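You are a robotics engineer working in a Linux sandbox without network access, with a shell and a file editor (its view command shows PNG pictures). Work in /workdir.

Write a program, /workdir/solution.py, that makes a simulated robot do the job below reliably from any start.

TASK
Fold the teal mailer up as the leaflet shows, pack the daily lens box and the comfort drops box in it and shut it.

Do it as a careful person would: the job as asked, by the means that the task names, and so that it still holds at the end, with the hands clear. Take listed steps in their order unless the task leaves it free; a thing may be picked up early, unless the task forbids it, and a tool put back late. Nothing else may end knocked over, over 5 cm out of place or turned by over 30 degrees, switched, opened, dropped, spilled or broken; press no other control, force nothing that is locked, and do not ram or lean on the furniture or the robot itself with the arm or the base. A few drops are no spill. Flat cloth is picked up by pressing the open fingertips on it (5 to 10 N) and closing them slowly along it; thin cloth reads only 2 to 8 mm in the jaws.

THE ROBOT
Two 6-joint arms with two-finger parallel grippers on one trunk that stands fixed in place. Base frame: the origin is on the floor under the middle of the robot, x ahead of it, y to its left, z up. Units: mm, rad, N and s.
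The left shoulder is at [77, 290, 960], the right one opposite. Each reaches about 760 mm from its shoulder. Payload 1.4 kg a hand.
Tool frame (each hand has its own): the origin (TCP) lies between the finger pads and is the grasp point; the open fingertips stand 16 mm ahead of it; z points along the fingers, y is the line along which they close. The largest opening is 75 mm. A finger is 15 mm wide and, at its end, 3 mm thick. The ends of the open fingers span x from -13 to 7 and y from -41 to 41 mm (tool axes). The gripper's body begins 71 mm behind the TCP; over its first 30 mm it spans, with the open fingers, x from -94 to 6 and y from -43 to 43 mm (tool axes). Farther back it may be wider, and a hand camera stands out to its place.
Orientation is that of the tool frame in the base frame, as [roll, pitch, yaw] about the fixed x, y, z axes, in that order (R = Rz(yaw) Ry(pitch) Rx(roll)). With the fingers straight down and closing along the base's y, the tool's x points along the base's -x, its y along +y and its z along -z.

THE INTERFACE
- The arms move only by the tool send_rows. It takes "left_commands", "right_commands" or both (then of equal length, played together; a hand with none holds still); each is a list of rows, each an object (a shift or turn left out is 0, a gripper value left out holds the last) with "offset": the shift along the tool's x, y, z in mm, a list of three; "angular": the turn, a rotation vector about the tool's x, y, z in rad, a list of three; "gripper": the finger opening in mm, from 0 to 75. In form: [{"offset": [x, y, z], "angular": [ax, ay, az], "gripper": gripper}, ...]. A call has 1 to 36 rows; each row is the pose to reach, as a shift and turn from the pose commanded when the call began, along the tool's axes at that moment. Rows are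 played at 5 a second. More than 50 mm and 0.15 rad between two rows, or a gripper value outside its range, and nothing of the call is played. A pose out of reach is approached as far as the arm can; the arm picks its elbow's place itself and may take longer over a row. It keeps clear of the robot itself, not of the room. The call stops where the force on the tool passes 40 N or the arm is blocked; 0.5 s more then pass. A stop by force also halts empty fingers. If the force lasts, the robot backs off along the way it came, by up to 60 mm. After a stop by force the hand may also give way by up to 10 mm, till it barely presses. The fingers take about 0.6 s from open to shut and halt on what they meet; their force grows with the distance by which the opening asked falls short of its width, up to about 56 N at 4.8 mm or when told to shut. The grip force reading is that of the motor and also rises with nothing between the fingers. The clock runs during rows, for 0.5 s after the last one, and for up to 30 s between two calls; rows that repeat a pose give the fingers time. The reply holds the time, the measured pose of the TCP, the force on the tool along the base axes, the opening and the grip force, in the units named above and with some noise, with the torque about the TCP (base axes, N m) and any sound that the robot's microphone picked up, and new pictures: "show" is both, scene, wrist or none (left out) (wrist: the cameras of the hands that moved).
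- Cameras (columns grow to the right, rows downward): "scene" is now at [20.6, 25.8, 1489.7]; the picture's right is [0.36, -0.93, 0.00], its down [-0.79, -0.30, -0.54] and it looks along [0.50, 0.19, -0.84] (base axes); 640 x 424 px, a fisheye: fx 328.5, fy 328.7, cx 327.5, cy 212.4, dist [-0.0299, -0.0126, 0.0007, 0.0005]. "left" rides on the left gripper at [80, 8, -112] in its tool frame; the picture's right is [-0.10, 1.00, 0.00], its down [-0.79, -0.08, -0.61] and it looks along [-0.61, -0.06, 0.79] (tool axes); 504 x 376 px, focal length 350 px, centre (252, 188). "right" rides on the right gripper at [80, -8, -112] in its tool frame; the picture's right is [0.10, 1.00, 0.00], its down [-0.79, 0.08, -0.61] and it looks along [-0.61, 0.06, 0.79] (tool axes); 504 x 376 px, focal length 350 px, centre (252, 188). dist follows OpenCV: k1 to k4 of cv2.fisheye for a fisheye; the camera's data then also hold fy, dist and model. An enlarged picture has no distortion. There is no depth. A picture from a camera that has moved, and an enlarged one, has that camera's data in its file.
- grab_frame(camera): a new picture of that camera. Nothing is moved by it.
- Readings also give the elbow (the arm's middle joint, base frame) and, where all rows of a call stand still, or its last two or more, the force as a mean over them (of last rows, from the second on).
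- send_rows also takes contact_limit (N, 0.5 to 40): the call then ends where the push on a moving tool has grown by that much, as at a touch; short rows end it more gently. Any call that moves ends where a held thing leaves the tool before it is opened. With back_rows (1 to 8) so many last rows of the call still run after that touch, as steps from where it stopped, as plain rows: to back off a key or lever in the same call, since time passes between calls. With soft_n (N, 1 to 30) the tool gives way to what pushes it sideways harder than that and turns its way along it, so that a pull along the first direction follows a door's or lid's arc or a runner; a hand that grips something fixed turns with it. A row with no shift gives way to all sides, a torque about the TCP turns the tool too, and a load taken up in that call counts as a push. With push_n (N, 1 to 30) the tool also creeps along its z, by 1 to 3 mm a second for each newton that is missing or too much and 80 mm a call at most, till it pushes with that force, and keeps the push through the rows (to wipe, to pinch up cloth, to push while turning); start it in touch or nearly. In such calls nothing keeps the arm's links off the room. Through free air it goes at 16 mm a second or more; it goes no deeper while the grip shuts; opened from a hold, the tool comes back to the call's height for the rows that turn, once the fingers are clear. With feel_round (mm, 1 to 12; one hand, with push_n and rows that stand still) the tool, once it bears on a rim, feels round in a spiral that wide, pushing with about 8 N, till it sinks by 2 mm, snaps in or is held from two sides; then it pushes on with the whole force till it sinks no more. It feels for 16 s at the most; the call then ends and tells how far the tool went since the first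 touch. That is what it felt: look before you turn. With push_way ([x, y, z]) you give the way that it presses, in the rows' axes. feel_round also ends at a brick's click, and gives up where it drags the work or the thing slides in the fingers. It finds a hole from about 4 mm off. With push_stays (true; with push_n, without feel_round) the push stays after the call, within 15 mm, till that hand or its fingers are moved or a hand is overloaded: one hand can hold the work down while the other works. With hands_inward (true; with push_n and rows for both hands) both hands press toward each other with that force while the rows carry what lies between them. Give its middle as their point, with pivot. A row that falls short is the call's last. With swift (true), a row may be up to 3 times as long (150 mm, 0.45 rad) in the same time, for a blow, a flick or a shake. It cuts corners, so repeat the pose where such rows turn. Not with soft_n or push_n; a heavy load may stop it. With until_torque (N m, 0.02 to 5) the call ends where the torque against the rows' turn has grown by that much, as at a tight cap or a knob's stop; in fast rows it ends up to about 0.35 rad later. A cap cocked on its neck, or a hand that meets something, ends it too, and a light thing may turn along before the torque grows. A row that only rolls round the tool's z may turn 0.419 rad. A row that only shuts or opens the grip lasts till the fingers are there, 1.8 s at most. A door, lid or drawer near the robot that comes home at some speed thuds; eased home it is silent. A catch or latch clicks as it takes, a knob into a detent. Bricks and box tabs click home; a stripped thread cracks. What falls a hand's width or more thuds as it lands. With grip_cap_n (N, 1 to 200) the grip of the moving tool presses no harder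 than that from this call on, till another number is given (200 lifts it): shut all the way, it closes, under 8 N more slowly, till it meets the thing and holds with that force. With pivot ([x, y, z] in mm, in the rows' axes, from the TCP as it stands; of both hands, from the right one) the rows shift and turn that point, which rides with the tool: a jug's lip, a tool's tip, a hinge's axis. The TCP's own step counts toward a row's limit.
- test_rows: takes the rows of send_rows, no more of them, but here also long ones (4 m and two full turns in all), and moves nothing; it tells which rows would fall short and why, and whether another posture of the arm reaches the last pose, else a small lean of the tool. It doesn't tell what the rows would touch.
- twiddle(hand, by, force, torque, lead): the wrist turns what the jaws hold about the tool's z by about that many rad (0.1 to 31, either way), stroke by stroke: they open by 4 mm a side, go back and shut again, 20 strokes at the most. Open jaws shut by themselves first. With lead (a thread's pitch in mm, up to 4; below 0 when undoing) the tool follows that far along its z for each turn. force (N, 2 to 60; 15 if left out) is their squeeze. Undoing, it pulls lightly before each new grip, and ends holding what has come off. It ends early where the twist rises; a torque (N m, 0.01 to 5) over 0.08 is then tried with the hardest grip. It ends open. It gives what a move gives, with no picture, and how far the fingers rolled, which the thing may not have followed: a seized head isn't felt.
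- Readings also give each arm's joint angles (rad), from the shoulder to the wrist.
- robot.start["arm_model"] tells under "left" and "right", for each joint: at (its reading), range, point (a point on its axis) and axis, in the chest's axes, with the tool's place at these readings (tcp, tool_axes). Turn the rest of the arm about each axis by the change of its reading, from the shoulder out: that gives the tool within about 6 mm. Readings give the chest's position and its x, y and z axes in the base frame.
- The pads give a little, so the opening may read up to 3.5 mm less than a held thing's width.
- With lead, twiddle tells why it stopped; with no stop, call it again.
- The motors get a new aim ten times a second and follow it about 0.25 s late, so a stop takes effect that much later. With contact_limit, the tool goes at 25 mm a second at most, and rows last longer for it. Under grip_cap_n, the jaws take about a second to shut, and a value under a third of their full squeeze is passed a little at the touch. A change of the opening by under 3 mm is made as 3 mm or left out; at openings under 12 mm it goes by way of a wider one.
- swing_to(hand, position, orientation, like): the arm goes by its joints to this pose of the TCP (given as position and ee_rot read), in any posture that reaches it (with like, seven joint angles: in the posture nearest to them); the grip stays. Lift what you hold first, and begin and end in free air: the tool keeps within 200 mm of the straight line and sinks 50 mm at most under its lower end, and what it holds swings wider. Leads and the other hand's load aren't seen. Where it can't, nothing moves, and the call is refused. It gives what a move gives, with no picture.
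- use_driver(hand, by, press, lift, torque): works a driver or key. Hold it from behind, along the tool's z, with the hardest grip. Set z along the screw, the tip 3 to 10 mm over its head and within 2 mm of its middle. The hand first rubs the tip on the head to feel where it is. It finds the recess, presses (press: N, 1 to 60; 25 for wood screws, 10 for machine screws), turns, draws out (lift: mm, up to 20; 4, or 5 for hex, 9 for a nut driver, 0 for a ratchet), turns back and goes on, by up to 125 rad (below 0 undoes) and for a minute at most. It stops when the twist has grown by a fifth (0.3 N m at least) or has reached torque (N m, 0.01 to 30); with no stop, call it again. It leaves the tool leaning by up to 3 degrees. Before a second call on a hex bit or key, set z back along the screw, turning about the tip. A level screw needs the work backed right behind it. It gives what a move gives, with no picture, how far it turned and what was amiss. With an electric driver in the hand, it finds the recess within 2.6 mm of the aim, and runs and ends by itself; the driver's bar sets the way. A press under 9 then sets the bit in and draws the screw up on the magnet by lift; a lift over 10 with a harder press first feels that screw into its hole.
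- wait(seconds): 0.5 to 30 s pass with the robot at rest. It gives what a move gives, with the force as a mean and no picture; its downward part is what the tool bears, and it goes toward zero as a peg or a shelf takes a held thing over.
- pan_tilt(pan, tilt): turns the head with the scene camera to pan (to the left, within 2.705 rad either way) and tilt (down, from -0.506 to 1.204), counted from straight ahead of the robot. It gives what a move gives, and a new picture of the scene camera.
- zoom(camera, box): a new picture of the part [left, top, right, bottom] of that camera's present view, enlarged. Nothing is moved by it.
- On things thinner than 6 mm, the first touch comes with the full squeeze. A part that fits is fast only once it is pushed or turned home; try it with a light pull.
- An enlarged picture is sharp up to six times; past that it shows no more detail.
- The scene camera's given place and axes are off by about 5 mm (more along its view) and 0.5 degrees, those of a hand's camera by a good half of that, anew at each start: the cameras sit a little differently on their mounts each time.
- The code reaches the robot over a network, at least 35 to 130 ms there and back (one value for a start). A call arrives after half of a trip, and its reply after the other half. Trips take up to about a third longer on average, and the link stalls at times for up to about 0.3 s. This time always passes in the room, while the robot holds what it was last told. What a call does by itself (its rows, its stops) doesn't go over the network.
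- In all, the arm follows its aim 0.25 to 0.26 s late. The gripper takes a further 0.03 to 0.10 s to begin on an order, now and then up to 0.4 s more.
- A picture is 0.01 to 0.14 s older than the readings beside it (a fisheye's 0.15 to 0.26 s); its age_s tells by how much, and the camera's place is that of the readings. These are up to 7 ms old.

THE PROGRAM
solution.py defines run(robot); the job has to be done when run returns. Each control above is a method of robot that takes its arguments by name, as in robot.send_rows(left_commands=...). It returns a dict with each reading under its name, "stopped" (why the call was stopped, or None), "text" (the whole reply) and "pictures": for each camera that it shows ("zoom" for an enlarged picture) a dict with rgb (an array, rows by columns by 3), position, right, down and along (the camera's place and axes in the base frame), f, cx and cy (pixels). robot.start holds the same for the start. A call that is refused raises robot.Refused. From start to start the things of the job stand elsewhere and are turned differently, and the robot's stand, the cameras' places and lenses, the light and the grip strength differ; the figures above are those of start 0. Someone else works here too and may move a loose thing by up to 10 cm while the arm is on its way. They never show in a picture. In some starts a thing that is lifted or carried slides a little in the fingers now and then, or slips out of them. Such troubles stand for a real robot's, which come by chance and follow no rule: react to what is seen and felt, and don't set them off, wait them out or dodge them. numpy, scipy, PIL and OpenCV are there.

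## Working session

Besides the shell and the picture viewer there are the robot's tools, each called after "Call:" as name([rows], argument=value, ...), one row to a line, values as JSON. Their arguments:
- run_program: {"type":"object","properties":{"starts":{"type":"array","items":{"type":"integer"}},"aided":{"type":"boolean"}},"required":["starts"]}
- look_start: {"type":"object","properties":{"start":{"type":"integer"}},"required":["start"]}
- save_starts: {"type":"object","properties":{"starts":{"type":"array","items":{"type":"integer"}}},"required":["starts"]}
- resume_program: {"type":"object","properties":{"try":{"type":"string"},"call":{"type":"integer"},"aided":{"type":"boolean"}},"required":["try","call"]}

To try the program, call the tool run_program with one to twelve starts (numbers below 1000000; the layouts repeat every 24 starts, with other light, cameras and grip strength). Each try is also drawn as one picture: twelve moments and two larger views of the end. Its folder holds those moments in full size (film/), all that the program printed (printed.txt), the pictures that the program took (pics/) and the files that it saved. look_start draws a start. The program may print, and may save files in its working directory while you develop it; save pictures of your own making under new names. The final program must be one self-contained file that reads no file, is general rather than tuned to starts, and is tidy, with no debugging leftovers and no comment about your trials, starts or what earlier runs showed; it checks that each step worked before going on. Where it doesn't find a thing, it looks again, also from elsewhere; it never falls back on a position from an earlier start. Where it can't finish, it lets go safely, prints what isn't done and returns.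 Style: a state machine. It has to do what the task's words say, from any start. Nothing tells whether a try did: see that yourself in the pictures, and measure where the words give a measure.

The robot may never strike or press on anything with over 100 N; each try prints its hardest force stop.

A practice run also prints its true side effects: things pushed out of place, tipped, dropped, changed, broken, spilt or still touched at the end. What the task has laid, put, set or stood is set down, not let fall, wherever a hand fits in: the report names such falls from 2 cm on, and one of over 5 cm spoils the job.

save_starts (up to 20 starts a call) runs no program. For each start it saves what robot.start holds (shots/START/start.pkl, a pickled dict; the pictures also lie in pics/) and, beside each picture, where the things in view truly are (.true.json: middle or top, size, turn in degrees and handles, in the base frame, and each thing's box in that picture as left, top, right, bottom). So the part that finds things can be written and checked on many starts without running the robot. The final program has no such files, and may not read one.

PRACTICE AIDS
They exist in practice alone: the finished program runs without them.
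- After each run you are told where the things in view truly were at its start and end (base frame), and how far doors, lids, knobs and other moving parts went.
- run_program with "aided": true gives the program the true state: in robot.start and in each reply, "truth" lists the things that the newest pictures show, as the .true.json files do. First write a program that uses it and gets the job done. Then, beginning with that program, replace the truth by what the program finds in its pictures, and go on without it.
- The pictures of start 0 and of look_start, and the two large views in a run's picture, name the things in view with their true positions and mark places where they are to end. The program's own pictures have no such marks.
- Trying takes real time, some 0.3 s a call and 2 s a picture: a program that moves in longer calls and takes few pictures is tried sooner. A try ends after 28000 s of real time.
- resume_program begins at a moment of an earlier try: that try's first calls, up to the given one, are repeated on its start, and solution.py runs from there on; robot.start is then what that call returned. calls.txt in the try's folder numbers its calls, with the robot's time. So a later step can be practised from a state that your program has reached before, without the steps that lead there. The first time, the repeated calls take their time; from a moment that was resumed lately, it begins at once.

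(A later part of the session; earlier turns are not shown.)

View /workdir/pics/s.png

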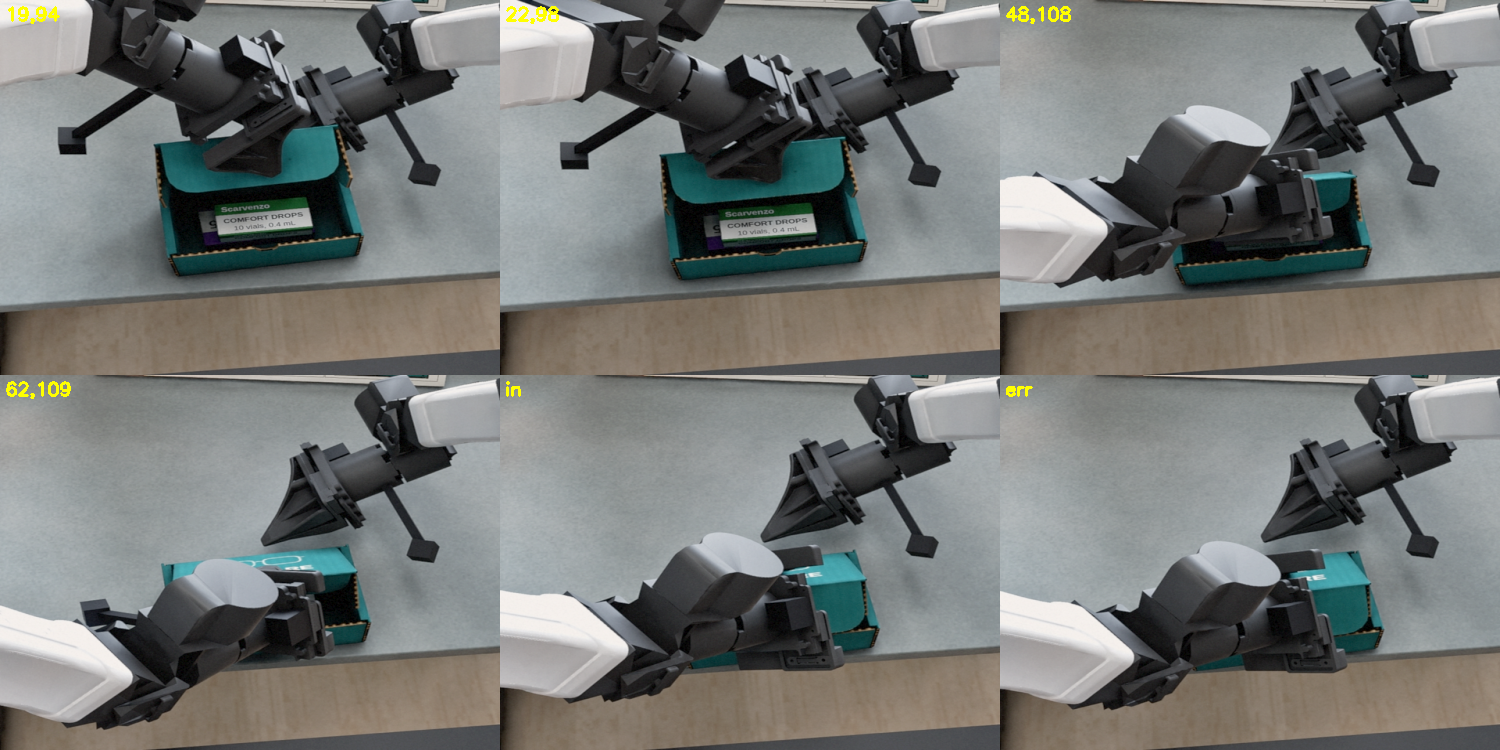

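```bash
cd /workdir; ls; wc -l src/*; cat src/62_close.py
```

```text
__pycache__
dev
pics
runs
shots
solution.py
src
start0
   94 src/00_head.py
  114 src/10_arm.py
   69 src/20_blank.py
  282 src/30_rig.py
  364 src/60_job.py
  147 src/62_close.py
 1070 total

    # ------------------------------------------------------------ packing

    def inside_lid(self, side, angle, push=0.0):
        """The hand of that side with its fingertips against the inner face of the lid."""
        spot, inward = outer_face('lid', {'back': 90, 'lid': angle}, 200, 35)
        axes = leaning(*(np.interp(angle, [-45, -20, 0], row) for row in ([-30, -25, -21], [55, 61, 70], [160, 158, 155])))
        return self.on_side(Way(touching(spot + CARD * inward, axes, -inward), 0, -inward * push), side)

    def open_lid(self, side):
        """Bends the lid back, out of the wrists' way, while the other hand holds the front wall."""
        rig, worker = self.rig, self.rig.hands[side]
        start = self.inside_lid(side, 14).pose
        self.travel(worker, start, 0)
        rig.strive(worker, [self.inside_lid(side, angle, np.clip(-angle / 4, 0, 3)) for angle in steps(7, -42, 7)], 6, stride=3)
        self.note('opened')
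        rig.wait(3)
        rig.ease(worker, [self.inside_lid(side, angle) for angle in steps(-42, 0, 7)])
        self.mailer = self.mailer.folded({'lid': -22})

    def pack(self, product, floor):
        """Takes a product by its long sides and sets it down in the mailer, on a floor of that height."""
        rig, hand = self.rig, self.rig.hands[product.side]
        grasp = placing(np.array([0, 17, 4]), leaning(0, 0, 90), (1.5, 0, 16)).mirrored(hand.side)
        found = self.find(product)
        choices = [found.then(Pose(np.zeros(3), turn(Z, half))).then(grasp) for half in (0, 180)]
        pose = max(choices, key=lambda pose: joint_margin(hand.side, pose))
        self.hover(hand, pose, 75, 45)
        rig.settle(hand)
        rig.move(hand, pose, pace=12)
        rig.settle(hand, tolerance=1.5)
        rig.set_grip(hand, 0, grip_cap_n=10)
        rig.wait(1)
        self.note('gripped')
        self.lift(hand, by=Z * 40)
        goal = self.mailer.pose.then(grasp.shifted(np.array([4, 0, floor])))
        self.travel(hand, goal.shifted(Z * (92 - floor)))
        rig.settle(hand)
        self.note('over')
        rig.move(hand, goal.shifted(Z * 8), pace=15)
        rig.settle(hand)
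        rig.move(hand, goal, pace=4, hold=1)
        self.note('down')
        rig.set_grip(hand, product.size[1] + 9, grip_cap_n=200)
        self.lift(hand, by=Z * (80 - floor))
        self.park(hand)

    # ------------------------------------------------------------ wings and tuck

    def behind_wing(self, side, angle, push=0.0):
        """The hand of that side with its fingertips against the outer face of a wing."""
        axes = leaning(*(np.interp(angle, [-30, 0, 40, 80, 115, 150], row) for row in WING_LEANS))
        spot, inward = outer_face(('wing', 1), {'back': 90, 'lid': self.mailer.angles['lid'], ('wing', 1): max(angle, 0)}, 176, 114)
        return self.on_side(Way(touching(spot + min(angle, 0) * 0.7 * inward, axes, inward), 0, inward * push), side)

    def crease_wing(self, side):
        """Folds a wing far in, so that it springs back to about square, while the other hand holds the front wall."""
        rig, worker = self.rig, self.rig.hands[side]
        start = self.behind_wing(side, -30).pose
        self.travel(worker, start.shifted(self.way(0, 30 * side, 5)), 0)
        rig.move(worker, start, pace=15)
        rig.go({worker: [self.behind_wing(side, angle, np.clip(angle / 6, 0, 3)) for angle in steps(-30, 20, 8)]})
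        self.note('20')
        rig.strive(worker, [self.behind_wing(side, angle, 4) for angle in steps(28, 152, 8)], 9, stride=3)
        self.note('over')
        rig.wait(6)
        rig.ease(worker, [self.behind_wing(side, angle) for angle in steps(150, 60, 8)])
        self.lift(worker, by=self.way(-5, 30 * side, 10))
        self.mailer = self.mailer.folded({('wing', side): 88})
        self.note('sprung')

    def astride_tuck(self, side, lid, tuck):
        """The hand of that side with a corner of the tuck between its fingers."""
        frame = Mailer(Pose(np.zeros(3), np.eye(3)), {'back': 90, 'lid': lid, 'tuck': tuck}).frames()['tuck']
        return self.placed(frame.then(placing(np.array([250, 48, CARD / 2]), pointing([-sind(32), -cosd(32), 0], Z))), side)

    def crease_tuck(self, side):
        """Pinches the tuck and bends it in, then draws the lid upright by it, while the other hand holds the front wall."""
        rig, worker = self.rig, self.rig.hands[side]
        lid = self.mailer.angles['lid']
        pose = self.astride_tuck(side, lid, 0)
        self.travel(worker, pose.shifted(self.way(0, 36 * side, 0)), 45)
        rig.move(worker, pose, pace=15)
        rig.settle(worker)
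        rig.set_grip(worker, 0)
        self.note('pinched')
        rig.strive(worker, [Way(self.astride_tuck(side, np.interp(tuck, [0, 102], [lid, -25]), tuck)) for tuck in steps(8, 102, 8)], 6, stride=4)
        self.note('bent')
        rig.wait(2)
        rig.strive(worker, [Way(self.astride_tuck(side, -25 + 31 * share, 102 - 40 * share)) for share in steps(0.2, 1, 0.2)], 6, stride=3)
        self.note('up')
        rig.wait(5)
        rig.ease(worker, [Way(self.astride_tuck(side, 6 - 12 * share, 62 - 7 * share)) for share in steps(0, 1, 0.25)])
        rig.set_grip(worker, 40)
        self.lift(worker, by=self.way(0, 45 * side, 0))
        self.mailer = self.mailer.folded({'lid': -6, 'tuck': 55})

    # ------------------------------------------------------------ shutting

    def astride_corner(self, side, lid, tuck, slack=0.0):
        """The hand of that side with one fingertip on the tuck and the other on the lid, pushing as the creases call for."""
        angles, rest = {'back': 90, 'lid': lid, 'tuck': tuck}, self.mailer.angles
        on_tuck, into_tuck = outer_face('tuck', angles, 219.5 + TUCK_REACH, -15)
        on_lid, into_lid = outer_face('lid', angles, 117.5 + LID_REACH, -15)
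        span = on_lid - on_tuck
        tilt = max(np.degrees(np.arctan2(span[2], span[0])), -6)
        grip = min(np.linalg.norm(span) + slack, 75)
        tuck_force = CREASE_MOMENT / TUCK_REACH * np.clip((tuck - rest['tuck']) / 48, 0, 1)
        lid_force = max(CREASE_MOMENT - tuck_force * (TUCK_REACH + 102 * cosd(tuck)), 0) / LID_REACH * (slack < 3)
        return self.on_side(Way(placing(on_tuck, across_lid(tilt), (7, -grip / 2, 16)), grip,
                                tuck_force * into_tuck + lid_force * into_lid), side)

    def on_lid(self, side, lid, tilt, grip):
        """The hand of that side with its far fingertip on the lid."""
        spot, inward = outer_face('lid', {'back': 90, 'lid': lid}, 117.5 + LID_REACH, -15)
        return self.on_side(Way(placing(spot, across_lid(tilt), (7, grip / 2, 16)), grip, 3.5 * inward), side)

    def behind_back_wall(self, side, against=NO_PUSH):
        """The hand of that side with its fingertips behind the back wall, taking what the table does not take of a push."""
        push = self.mailer.pose.R.T @ against
        return self.on_side(Way(touching(np.array([55.5, 15, 50]), leaning(-97, 68, 180), -X), 0,
                                -X * max(push[0] + 0.15 * push[2], 0)), side)

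    def shut_lid(self, side):
        """Swings the lid down with its tuck bent far enough to pass inside the front wall, and presses it home."""
        rig, worker, helper = self.rig, self.rig.hands[side], self.rig.hands[-side]
        lid, tuck = self.mailer.angles['lid'], self.mailer.angles['tuck']
        stop = self.behind_back_wall(-side).pose
        self.travel(helper, stop.shifted(self.way(25, -40 * side, 10)), 0)
        rig.go({helper: [Way(stop.shifted(self.way(8, 0, 0))), Way(stop.shifted(self.way(1, 0, 0)))]}, pace=12)
        self.travel(worker, self.astride_corner(side, lid, tuck, 30).pose.shifted(Z * 25), 75)
        rig.settle(worker, helper)
        corners = [(lid, tuck, 30), (lid + 10, tuck + 13, 30), (lid + 17, 82, 30), (lid + 19, 94, 24), (lid + 22, 98, 0),
                   (48, 108, 0), (55, 110, 0), (62, 109, 0), (67, 102, 0)]
        for a, b in zip(corners, corners[1:]):
            path = [self.astride_corner(side, *corner) for corner in np.linspace(a, b, int(np.abs(np.subtract(b, a)).max() / 4) + 2)]
            rig.strive(worker, path, 14, helper=[self.behind_back_wall(-side, way.push) for way in path])
            self.note('%d,%d' % b[:2])
        rig.go({worker: [self.on_lid(side, *corner) for corner in ((68, 38, 42), (70, 30, 52), (72, 28, 75))],
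                helper: [Way(stop), Way(stop.shifted(self.way(4, 0, 0)))]}, pace=4)
        self.note('in')
        rig.strive(worker, [self.on_lid(side, angle, 26, 75) for angle in steps(74, 91, 3)], 12)
        self.note('pressed')
        rig.wait(12)
        self.lift(worker, by=self.way(-5, 20 * side, 50))
        self.mailer = self.mailer.folded({'lid': 90, 'tuck': 90})
        self.note('shut')
```

```bash
cd /workdir; cat src/00_head.py src/10_arm.py src/20_blank.py
```

```text
"""Folds the teal mailer, packs the lens box and the drops box in it and shuts it.

Units are mm, N and s; the angles of creases and of leaning tools are in degrees.
The mailer's own frame has its origin on the table under the middle of its base,
u toward the lid, v to the left and z up.
"""
from collections import namedtuple

import cv2
import numpy as np
from scipy.optimize import least_squares
from scipy.spatial.transform import Rotation

X, Y, Z = np.eye(3)
MIRROR = np.diag([1.0, -1.0, 1.0])
TABLE = 740.0


class Trouble(Exception):
    """A step could not be carried out as planned."""


# ---------------------------------------------------------------- geometry

def unit(v):
    return np.asarray(v, float) / np.linalg.norm(v)


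def cross(a, b):
    return np.array([a[1] * b[2] - a[2] * b[1], a[2] * b[0] - a[0] * b[2], a[0] * b[1] - a[1] * b[0]])


def sind(degrees):
    return np.sin(np.radians(degrees))


def cosd(degrees):
    return np.cos(np.radians(degrees))


def rotation(vector):
    return cv2.Rodrigues(np.asarray(vector, float))[0]


def rotation_vector(matrix):
    return Rotation.from_matrix(matrix).as_rotvec()


def turn(axis, degrees):
    return rotation(np.asarray(axis, float) * np.radians(degrees))


def pointing(fingers, closing):
    """Tool axes with the fingers along one direction, closing as nearly as can be along another."""
    z = unit(fingers)
    y = unit(closing - z * (z @ closing))
    return np.column_stack([cross(y, z), y, z])


def leaning(toward, tilt, camera):
    """Tool axes for fingers that point down, tilted toward one bearing, with the camera at another."""
    return turn([sind(toward), -cosd(toward), 0], tilt) @ turn(Z, camera) @ np.diag([1.0, -1.0, -1.0])


class Pose(namedtuple('Pose', 'p R')):
    """A place and its axes."""

    def at(self, *point):
        return self.p + self.R @ np.ravel(point)

    def map(self, points):
        return self.p + points @ self.R.T

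    def local(self, points):
        return (points - self.p) @ self.R

    def then(self, other):
        return Pose(self.at(other.p), self.R @ other.R)

    def shifted(self, by):
        return Pose(self.p + by, self.R)

    def toward(self, other, share):
        swing = rotation_vector(self.R.T @ other.R)
        return Pose(self.p + share * (other.p - self.p), self.R @ rotation(share * swing))

    def gap(self, other):
        """Distance in mm and angle in rad to another pose."""
        return np.linalg.norm(other.p - self.p), np.linalg.norm(rotation_vector(self.R.T @ other.R))

    def mirrored(self, side):
        return self if side > 0 else Pose(MIRROR @ self.p, MIRROR @ self.R @ MIRROR)


# ---------------------------------------------------------------- arms

JOINT_LOW = np.array([-2.583, -1.535, 0.3, -1.535, 0.035, -2.059])
JOINT_HIGH = np.array([3.019, 2.059, 3.054, 1.535, 3.106, 2.059])
ARM_BASE = np.array([60.0, -300.0, 960.0])
UPPER_ARM, FOREARM, FOREARM_BEND, WRIST_LINK = 264.0, 252.24, 0.2402, 74.0
WRIST_IN_TOOL = np.array([-44.0, 0.0, -166.3])
STIFFNESS = np.array([300.0, 300.0, 300.0, 14.0, 10.0, 10.0])       # N m per rad
FRICTION_LAG = np.array([1.0, 4.5, 2.5, 10.0, 11.0, 10.0]) / 1000   # rad
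GEAR_SAG = np.array([0.0, -0.6, -2.0, -8.0, -5.0, 0.0]) / 1000      # rad per N m of weight borne
LINK_WEIGHTS = np.array([6.9, 11.8, 9.5, 3.9, 5.9])
TIP = np.array([1.5, 0.0, 16.0])

# Capsules round the hand (link 0), wrist (1) and forearm (2): link, two ends, radius.
CAPSULES = np.array([
    (0, -5, 0, 5, -70, 0, -58, 8), (0, -5, 28, -85, -80, 28, -85, 17), (0, -5, -28, -85, -80, -28, -85, 17),
    (0, -44, 0, -100, -44, 0, -160, 34), (0, -20, -4, -122, 85, -8, -120, 8), (0, 86, -8, -120, 88, -8, -120, 17),
    (1, 0, 0, 0, -55, 0, 0, 41), (1, -30, 0, -20, 0, 0, -74, 39), (1, 0, -15, -74, 0, 15, -74, 41),
    (2, 0, 0, 0, 0, 0, -200, 43)], float)
FINGER_BALLS = np.array([(1.5, 1, 13, 5), (-2, 2, 2, 8), (-5, 3, -12, 11), (-3, 5, -30, 11), (-24, 5, -30, 12),
                         (-3, 8, -52, 12), (-28, 8, -52, 13), (-55, 8, -52, 13)], float)


def right_arm(q):
    """Shoulder, elbow, both wrist joints, tool pose and the joints' axes of the right arm."""
    out = np.array([np.cos(q[0]), np.sin(q[0]), 0.0])
    across = cross(Z, out)
    upper, fore, link = (out * np.sin(a) + Z * np.cos(a) for a in (q[1], q[1] + q[2] - FOREARM_BEND, q[1:4].sum()))
    points = ARM_BASE + np.cumsum([20 * out, UPPER_ARM * upper, FOREARM * fore, WRIST_LINK * link], axis=0)
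    normal = cross(across, link)
    z = np.cos(q[4]) * across + np.sin(q[4]) * link
    x = np.cos(q[5]) * normal + np.sin(q[5]) * cross(z, normal)
    axes = np.column_stack([x, cross(z, x), z])
    return points, Pose(points[3] - axes @ WRIST_IN_TOOL, axes), np.array([Z, across, across, across, normal, z])


def forward(side, q):
    return right_arm(q)[1].mirrored(-side)


def inverse(side, pose):
    """Joint angles for a tool pose, or None where it is out of reach."""
    pose = pose.mirrored(-side)
    wrist = pose.at(WRIST_IN_TOOL) - ARM_BASE
    bearing = np.arctan2(wrist[1], wrist[0])
    out = np.array([np.cos(bearing), np.sin(bearing), 0.0])
    across, z = cross(Z, out), pose.R[:, 2]
    link = unit(z - (z @ across) * across)
    normal = cross(across, link)
    joint = wrist - WRIST_LINK * link - 20 * out
    fold = (joint @ joint - UPPER_ARM ** 2 - FOREARM ** 2) / (2 * UPPER_ARM * FOREARM)
    if abs(fold) > 1:
        return None
    shoulder = np.arctan2(joint @ out, joint[2]) - np.arctan2(FOREARM * np.sqrt(1 - fold ** 2), UPPER_ARM + FOREARM * fold)
    elbow = np.arccos(fold) + FOREARM_BEND
    pitch = (np.arctan2(link @ out, link[2]) - shoulder - elbow + np.pi) % (2 * np.pi) - np.pi
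    q = np.array([bearing, shoulder, elbow, pitch, np.arccos(np.clip(z @ across, -1, 1)),
                  np.arctan2(-pose.R[:, 1] @ normal, pose.R[:, 0] @ normal)])
    return q if (q > JOINT_LOW).all() and (q < JOINT_HIGH).all() else None


def joint_margin(side, pose):
    """How far the joints are from their limits in a pose."""
    q = inverse(side, pose)
    return -1.0 if q is None else min((q - JOINT_LOW).min(), (JOINT_HIGH - q).min())


def joint_torques(q, forces):
    """Torques in N m that right-arm forces [(last joint, point, force), ...] put on the joints."""
    points, _, axes = right_arm(q)
    origins = np.array([ARM_BASE, *points, points[3]])
    torques = np.zeros(6)
    for last, point, force in forces:
        torques[:last] += (np.cross(point - origins, force) * axes).sum(1)[:last] / 1000
    return torques


def sag(q):
    """How far the links hang beyond what the motors read."""
    points, tool, _ = right_arm(q)
    places = [*points, tool.at(-40, 0, -90)]
    return -GEAR_SAG * joint_torques(q, [(min(i + 1, 5), p, -Z * w) for i, (p, w) in enumerate(zip(places, LINK_WEIGHTS))])


def arm_balls(side, q, grip):
    """Centres and radii of balls that cover fingers, hand, wrist and forearm."""
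    points, tool, axes = right_arm(q)
    links = [tool]
    for a, b in ((points[2], points[3]), (points[1], points[2])):
        links.append(Pose(b, pointing(b - a, axes[1])))
    share = np.linspace(0, 1, 6)[:, None]
    centres = [links[int(c[0])].map(c[1:4] * (1 - share) + c[4:7] * share) for c in CAPSULES]
    for finger in (1, -1):
        centres.append(tool.map((FINGER_BALLS[:, :3] + Y * grip / 2) * [1, finger, 1]))
    radii = np.concatenate([np.repeat(CAPSULES[:, 7], 6), FINGER_BALLS[:, 3], FINGER_BALLS[:, 3]])
    return np.vstack(centres) * [1, -side, 1], radii


def tip_corner(axes, way, grip=0.0):
    """The corner of the fingertips that lies farthest along a direction, in tool axes."""
    corners = np.array([(x, y * (grip / 2 + 2.5), 16.0) for x in (-4, 7) for y in (1, -1)])
    return corners[np.argmax(corners @ axes.T @ way)]


def placing(point, axes, tool_point=TIP):
    """The tool pose with these axes that has one of its points at the given place."""
    return Pose(point - axes @ np.asarray(tool_point, float), axes)


def touching(point, axes, way, grip=0.0):
    """The tool pose whose foremost fingertip corner along a direction is at the given place."""
    return placing(point, axes, tip_corner(axes, way, grip))


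# ---------------------------------------------------------------- the mailer

CARD = 3.0
Panel = namedtuple('Panel', 'parent pivot axis outline')


def arc(u, v, radius, start, end):
    return [(u + radius * cosd(a), v + radius * sind(a)) for a in np.linspace(start, end, 6)]


def oblong(u0, u1, v0, v1):
    return [(u0, v0), (u1, v0), (u1, v1), (u0, v1)]


def die_cut():
    """The panels of the flat blank, parents first. A crease's angle grows as its panel folds up."""
    tuck = [(219.5, -72), *arc(255.5, -52, 20, -90, 0), *arc(255.5, 52, 20, 0, 90), (219.5, 72)]
    front = [(-54, -85), (-54, 85), (-116, 85), *arc(-116, 0, 11, 90, -90), (-116, -85)]
    ear = np.array([(56.5, 85), (114.5, 85), (113, 110), (98, 134), (60, 134), (56.5, 130)])
    inner = [(-51, 158.4), (51, 158.4), (47.5, 217.5), (38, 217.5), (37, 220.5), (18, 220.5), (17, 217.5),
             (-17, 217.5), (-18, 220.5), (-37, 220.5), (-38, 217.5), (-47.5, 217.5)]
    wing = [(118, 76.5), (212, 76.5), (194, 130), (161, 130), (140, 116), (129, 106), (123, 97), (120, 88)]
    panels = {'base': (None, (0, 0), Z, oblong(-54, 54, -88, 88)),
              'front': ('base', (-54, 0), Y, front),
              'back': ('base', (54, 0), -Y, oblong(54, 117.5, -85, 85)),
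              'lid': ('back', (117.5, 0), -Y, oblong(117.5, 219.5, -76.5, 76.5)),
              'tuck': ('lid', (219.5, 0), -Y, tuck)}
    for side in (1, -1):
        for name, parent, v, outline in (('front ear', 'front', 85, ear * [-1, 1]), ('back ear', 'back', 85, ear),
                                         ('outer', 'base', 88, oblong(-54.5, 54.5, 88, 151.4)),
                                         ('top', ('outer', side), 151.4, oblong(-51, 51, 151.4, 158.4)),
                                         ('inner', ('top', side), 158.4, inner), ('wing', 'lid', 76.5, wing)):
            panels[name, side] = (parent, (0, side * v), side * X, np.array(outline) * [1, side])
    return {name: Panel(parent, np.array([*pivot, CARD / 2]), axis, np.array(outline, float))
            for name, (parent, pivot, axis, outline) in panels.items()}


PANELS = die_cut()


class Mailer:
    """Where the mailer is and how far each crease is folded."""

    def __init__(self, pose, angles=None):
        self.pose = pose
        self.angles = {name: 0.0 for name in PANELS if name != 'base'}
        self.angles.update(angles or {})

    def folded(self, angles):
        return Mailer(self.pose, {**self.angles, **angles})

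    def frames(self):
        """For each panel, the pose that takes places on the flat blank to where they are now."""
        frames = {'base': self.pose}
        for name, angle in self.angles.items():
            panel = PANELS[name]
            axes = turn(panel.axis, angle)
            frames[name] = frames[panel.parent].then(Pose(panel.pivot - axes @ panel.pivot, axes))
        return frames

    def blocks(self):
        """The panels as blocks: the pose of the middle and the half sizes."""
        blocks = []
        for name, frame in self.frames().items():
            low, high = PANELS[name].outline.min(0), PANELS[name].outline.max(0)
            blocks.append((Pose(frame.at(*(low + high) / 2, CARD / 2), frame.R), [*(high - low) / 2, CARD / 2]))
        return blocks
```

```bash
cd /workdir; cat src/30_rig.py
```

```text
# ---------------------------------------------------------------- moving the hands

ROW_SHIFT, ROW_TURN, ROWS_A_CALL = 45.0, 0.14, 36
PARKED = placing(np.array([300.0, 400.0, 930.0]), leaning(0, 0, 200))
MOUNTING_PLATE = (Pose(np.array([40.0, 0.0, 880.0]), np.eye(3)), [112.0, 405.0, 13.0])

NO_PUSH = np.zeros(3)

# A place on a hand's way: the tool's true pose, the opening, and the force that the fingertips are to exert there.
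Way = namedtuple('Way', 'pose grip push', defaults=(None, NO_PUSH))


class Hand:
    """One arm: what it reads, what it was told, and how far both are from where it truly is."""

    def __init__(self, name, side):
        self.name, self.side = name, side
        self.offsets = np.zeros(6)      # true joint angles less the readings, without the sag
        self.mount = np.zeros(6)        # shift and turn of the hand's camera from its given place
        self.trim = np.zeros(6)         # what has to be added to the joints' aims where the hand is now
        self.slack = np.zeros(6)        # the way, -1 to 1, in which each joint's friction was last taken up
        self.reading = self.command = self.aim = self.grip = self.width = self.force = None

    def read(self, reply):
        self.reading = Pose(np.array(reply[self.name + '_position'], float),
                            Rotation.from_euler('xyz', reply[self.name + '_ee_rot']).as_matrix())
        self.width = reply[self.name + '_width']
        self.force = np.array(reply[self.name + '_contact_force'], float)

    def joints(self, pose):
        q = inverse(self.side, pose)
        if q is None:
            raise Trouble(f'a pose is out of the {self.name} arm\'s reach')
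        return q

    def torques(self, q, push):
        """What the joints bear while the fingertips exert a force."""
        return joint_torques(q, [(6, right_arm(q)[1].at(TIP), push * [1, -self.side, 1])])

    def pose(self):
        """Where the tool truly is."""
        q = self.joints(self.reading)
        flex = 0 if self.aim is None else GEAR_SAG * self.torques(q, self.aim.push)
        return forward(self.side, q + self.offsets + sag(q) + flex)

    def lag(self):
        """From where the fingertips are to where they should be."""
        return self.aim.pose.at(TIP) - self.pose().at(TIP)

    def compliance(self):
        """The fingertips' give in mm per N."""
        q = self.joints(self.aim.pose)
        levers = np.array([self.torques(q, way) for way in (X, Y, Z)])
        return 1000 * levers * (1 / STIFFNESS - GEAR_SAG) @ levers.T

    def wanted(self, way):
        """The joint aims that would hold the tool at this place on its way, but for friction."""
        q = self.joints(way.pose)
        return q - self.offsets - sag(q) + self.torques(q, way.push) * (1 / STIFFNESS - GEAR_SAG)

    def order(self, way):
        """The pose to command so that the tool truly comes to this place on its way."""
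        wanted = self.wanted(way)
        self.slack = np.clip(self.slack + (wanted - self.wanted(self.aim)) / FRICTION_LAG, -1, 1)
        self.aim = way
        return forward(self.side, wanted + self.trim + self.slack * FRICTION_LAG)

    def forget(self):
        """Take the hand's aim to be where it is, as after a stop."""
        self.aim = None
        self.command, self.aim, self.trim, self.slack = self.reading, Way(self.pose()), np.zeros(6), np.zeros(6)


def rows_between(a, b, pace):
    distance, angle = a.gap(b)
    return max(1, int(np.ceil(max(distance / pace, angle / ROW_TURN))))


class Rig:
    """Moves the hands in true coordinates."""

    def __init__(self, robot):
        self.robot = robot
        self.left, self.right = Hand('left', 1), Hand('right', -1)
        self.hands = {1: self.left, -1: self.right}
        self.clicks = 0
        self.take(robot.start)
        for hand in self.hands.values():
            hand.forget()
            hand.grip = hand.width

    def take(self, reply):
        self.reply = reply
        self.clicks += sum(line.count('click') for line in reply['text'].splitlines() if line.startswith('heard'))
        for hand in self.hands.values():
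            hand.read(reply)
        return reply

    def play(self, rows, **options):
        """Sends rows {hand: [(commanded pose, opening), ...]}. Returns False if they were stopped."""
        for first in range(0, len(next(iter(rows.values()))), ROWS_A_CALL):
            call = {}
            for hand, poses in rows.items():
                call[hand.name + '_commands'] = [
                    {'offset': hand.command.local(pose.p).tolist(), 'gripper': float(grip),
                     'angular': rotation_vector(hand.command.R.T @ pose.R).tolist()}
                    for pose, grip in poses[first:first + ROWS_A_CALL]]
            verdict = self.robot.test_rows(**call)['text']
            if 'fall short' in verdict:
                for hand in rows:
                    hand.aim = Way(hand.pose())
                raise Trouble('a move would fall short: ' + verdict[:300])
            reply = self.take(self.robot.send_rows(**call, **options))
            for hand, poses in rows.items():
                hand.command, hand.grip = poses[first:first + ROWS_A_CALL][-1]
            if reply['stopped']:
                for hand in self.hands.values():
                    hand.forget()
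                return False
        return True

    def follow(self, paths, pace=ROW_SHIFT, hold=0, **options):
        """Takes hands along {hand: [Way, ...]} in step, at most pace mm a row, then holds for some rows."""
        for hand, path in paths.items():
            for way in path:
                hand.joints(way.pose)
        rows = {hand: [(hand.command, hand.grip)] for hand in paths}
        for i in range(max(map(len, paths.values()))):
            ways = {hand: path[min(i, len(path) - 1)] for hand, path in paths.items()}
            starts = {hand: hand.aim for hand in paths}
            count = max(rows_between(starts[hand].pose, way.pose, pace) for hand, way in ways.items())
            for share in np.arange(1, count + 1) / count:
                orders = {hand: hand.order(blend(starts[hand], way, share)) for hand, way in ways.items()}
                parts = max(rows_between(rows[hand][-1][0], order, ROW_SHIFT + 4) for hand, order in orders.items())
                for hand, order in orders.items():
                    last, grip = rows[hand][-1]
                    grip = grip if ways[hand].grip is None else ways[hand].grip
                    rows[hand] += [(last.toward(order, (k + 1) / parts), grip) for k in range(parts)]
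        return self.play({hand: poses[1:] + poses[-1:] * hold for hand, poses in rows.items()}, **options)

    def go(self, paths, **options):
        """As follow, but carries on where card only slid between the fingers; any other stop is trouble."""
        resting = {hand: [hand.aim] for hand in self.hands.values()}
        for _ in range(6):
            if self.follow(paths, **options):
                return
            if 'left the tool' not in self.reply['stopped']:
                break
            paths = {**resting, **{hand: remainder(path, hand.aim.pose) for hand, path in paths.items()}}
        raise Trouble('a move was stopped: ' + self.reply['stopped'])

    def move(self, hand, pose, grip=None, push=NO_PUSH, **options):
        self.go({hand: [Way(pose, grip, push)]}, **options)

    def strive(self, hand, path, limit, stride=2, helper=None):
        """Takes a hand along a path against a load, pushing the harder the more it lags, up to a limit in N.

        The other hand does the same along the helper path, if there is one.
        """
        paths = {hand: path} if helper is None else {hand: path, self.hands[-hand.side]: helper}
        extras = {hand: np.zeros(3) for hand in paths}
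        for first in range(0, len(path) + 2 * stride, stride):
            if first >= len(path) and all(np.linalg.norm(hand.lag()) < 1.5 for hand in paths):
                break
            legs = {hand: ways[min(first, len(path) - 1):first + stride] for hand, ways in paths.items()}
            self.go({hand: [way._replace(push=capped(way.push + extras[hand], limit)) for way in ways]
                     for hand, ways in legs.items()})
            extras = {hand: hand.aim.push - ways[-1].push + 0.7 * np.linalg.solve(hand.compliance() + 0.8 * np.eye(3), hand.lag())
                      for hand, ways in legs.items()}

    def ease(self, hand, path, **options):
        """Takes a hand along a path while its push fades away."""
        shares = np.clip(np.linspace(1, -0.4, len(path)), 0, 1)
        self.go({hand: [way._replace(push=hand.aim.push * share) for way, share in zip(path, shares)]}, **options)

    def set_grip(self, hand, grip, **options):
        self.go({hand: [hand.aim._replace(grip=grip)]}, hold=2, **options)

    def settle(self, *hands, tolerance=0.8):
        """Takes out what the soft joints leave between the aim of free hands and their readings."""
        for _ in range(3):
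            off = [hand for hand in hands if np.linalg.norm(hand.lag()) > tolerance]
            if not off:
                return
            for hand in off:
                error = hand.joints(hand.aim.pose) - hand.joints(hand.pose())
                slack = np.clip(hand.slack + 2 * error / FRICTION_LAG * (error * hand.slack < 0), -1, 1)
                hand.trim, hand.slack = np.clip(hand.trim + 0.8 * error, -0.03, 0.03), slack
            self.go({hand: [hand.aim] for hand in off}, hold=1)

    def anchor(self, hand):
        """Commands the present aim of a free hand outright, so that the rows that follow start from a known pose."""
        hand.trim = np.zeros(6)
        order = hand.order(hand.aim)
        self.take(self.robot.swing_to(
            hand=hand.name, position=order.p.tolist(), orientation=Rotation.from_matrix(order.R).as_euler('xyz').tolist(),
            like=np.insert(hand.joints(order), 2, 0.0).tolist()))
        hand.command = order

    def wait(self, seconds):
        self.take(self.robot.wait(seconds=seconds))

    def clearance(self, hand, blocks):
        """A function that gives the room round the arm at given joint angles."""
        other = self.hands[-hand.side]
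        other_centres, other_radii = arm_balls(other.side, other.joints(other.aim.pose), other.grip)
        blocks = [*blocks, MOUNTING_PLATE]
        middles, axes = np.array([b[0].p for b in blocks]), np.array([b[0].R for b in blocks])
        halves = np.array([b[1] for b in blocks])

        def room(q, grip):
            centres, radii = arm_balls(hand.side, q, grip)
            beyond = np.maximum(np.abs((centres - middles[:, None]) @ axes) - halves[:, None], 0)
            apart = np.linalg.norm(centres[:, None] - other_centres, axis=2) - other_radii
            return (np.minimum.reduce([np.linalg.norm(beyond, axis=2).min(0), apart.min(1), centres[:, 2] - TABLE]) - radii).min()
        return room

    def travel(self, hand, pose, blocks, grip=None):
        """Takes a hand to a pose by its joints, on a way that keeps clear of the blocks and the other arm."""
        grip = hand.grip if grip is None else grip
        route = plan_route(hand.side, hand.joints(hand.aim.pose), hand.joints(pose),
                           lambda q, room=self.clearance(hand, blocks): room(q, grip))
        if abs(grip - hand.grip) > 1 and grip < hand.grip:
            self.set_grip(hand, grip)
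        hand.trim = np.zeros(6)
        self.go({hand: [Way(forward(hand.side, q), grip) for q in route]})


def capped(vector, limit):
    return vector * limit / max(np.linalg.norm(vector), limit)


def remainder(path, pose):
    """What is left of a path from its nearest place to a pose."""
    return path[np.argmin([np.dot(pose.gap(way.pose), [1, 100]) for way in path]):]


def blend(a, b, share):
    return Way(a.pose.toward(b.pose, share), b.grip, a.push + share * (b.push - a.push))


def joint_steps(side, a, b, shift, angle):
    """Joint angles from a (left out) to b, so close that the tool moves by no more than shift and angle between them."""
    poses = [forward(side, a + (b - a) * share) for share in np.linspace(0, 1, 5)]
    steps = np.max([p.gap(q) for p, q in zip(poses, poses[1:])], axis=0) / [shift, angle]
    count = max(1, int(np.ceil(4 * steps.max())))
    return [a + (b - a) * (k + 1) / count for k in range(count)]


def plan_route(side, start, goal, room, margin=22.0):
    """Joint angles from start to goal, straight or by way of one or two postures, that leave room round the arm."""
    ends = [(forward(side, q), min(room(q), margin) - 2) for q in (start, goal)]

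    def free(a, b):
        steps = joint_steps(side, a, b, 12, 0.07)
        for q in steps[len(steps) // 2::-4] + steps[::-1]:
            pose = forward(side, q)
            needed = min(near + 0.15 * np.dot(pose.gap(end), [1, 100]) for end, near in ends)
            if room(q) < min(margin, needed):
                return False
        return True

    def vias():
        yield []
        random = np.random.default_rng(0)
        for spread in np.repeat(np.linspace(0.3, 1.6, 14), 30):
            posts = []
            for share in ([random.uniform(0.1, 0.9)] if random.random() < 0.5 else [0.1, 0.9]):
                pose = forward(side, start + share * (goal - start))
                shift = (random.normal(size=3) * 60 + [0, 40 * side, 70]) * spread
                posts.append(inverse(side, Pose(pose.p + shift, rotation(random.normal(size=3) * 0.2 * spread) @ pose.R)))
            if all(q is not None and (q > JOINT_LOW + 0.08).all() and (q < JOINT_HIGH - 0.08).all() and room(q) > margin
                   for q in posts):
                yield posts

    for posts in vias():
        legs = list(zip([start, *posts], [*posts, goal]))
        if all(free(a, b) for a, b in legs):
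            return [q for a, b in legs for q in joint_steps(side, a, b, ROW_SHIFT - 6, ROW_TURN - 0.025)]
    raise Trouble('no free way for the arm')
```

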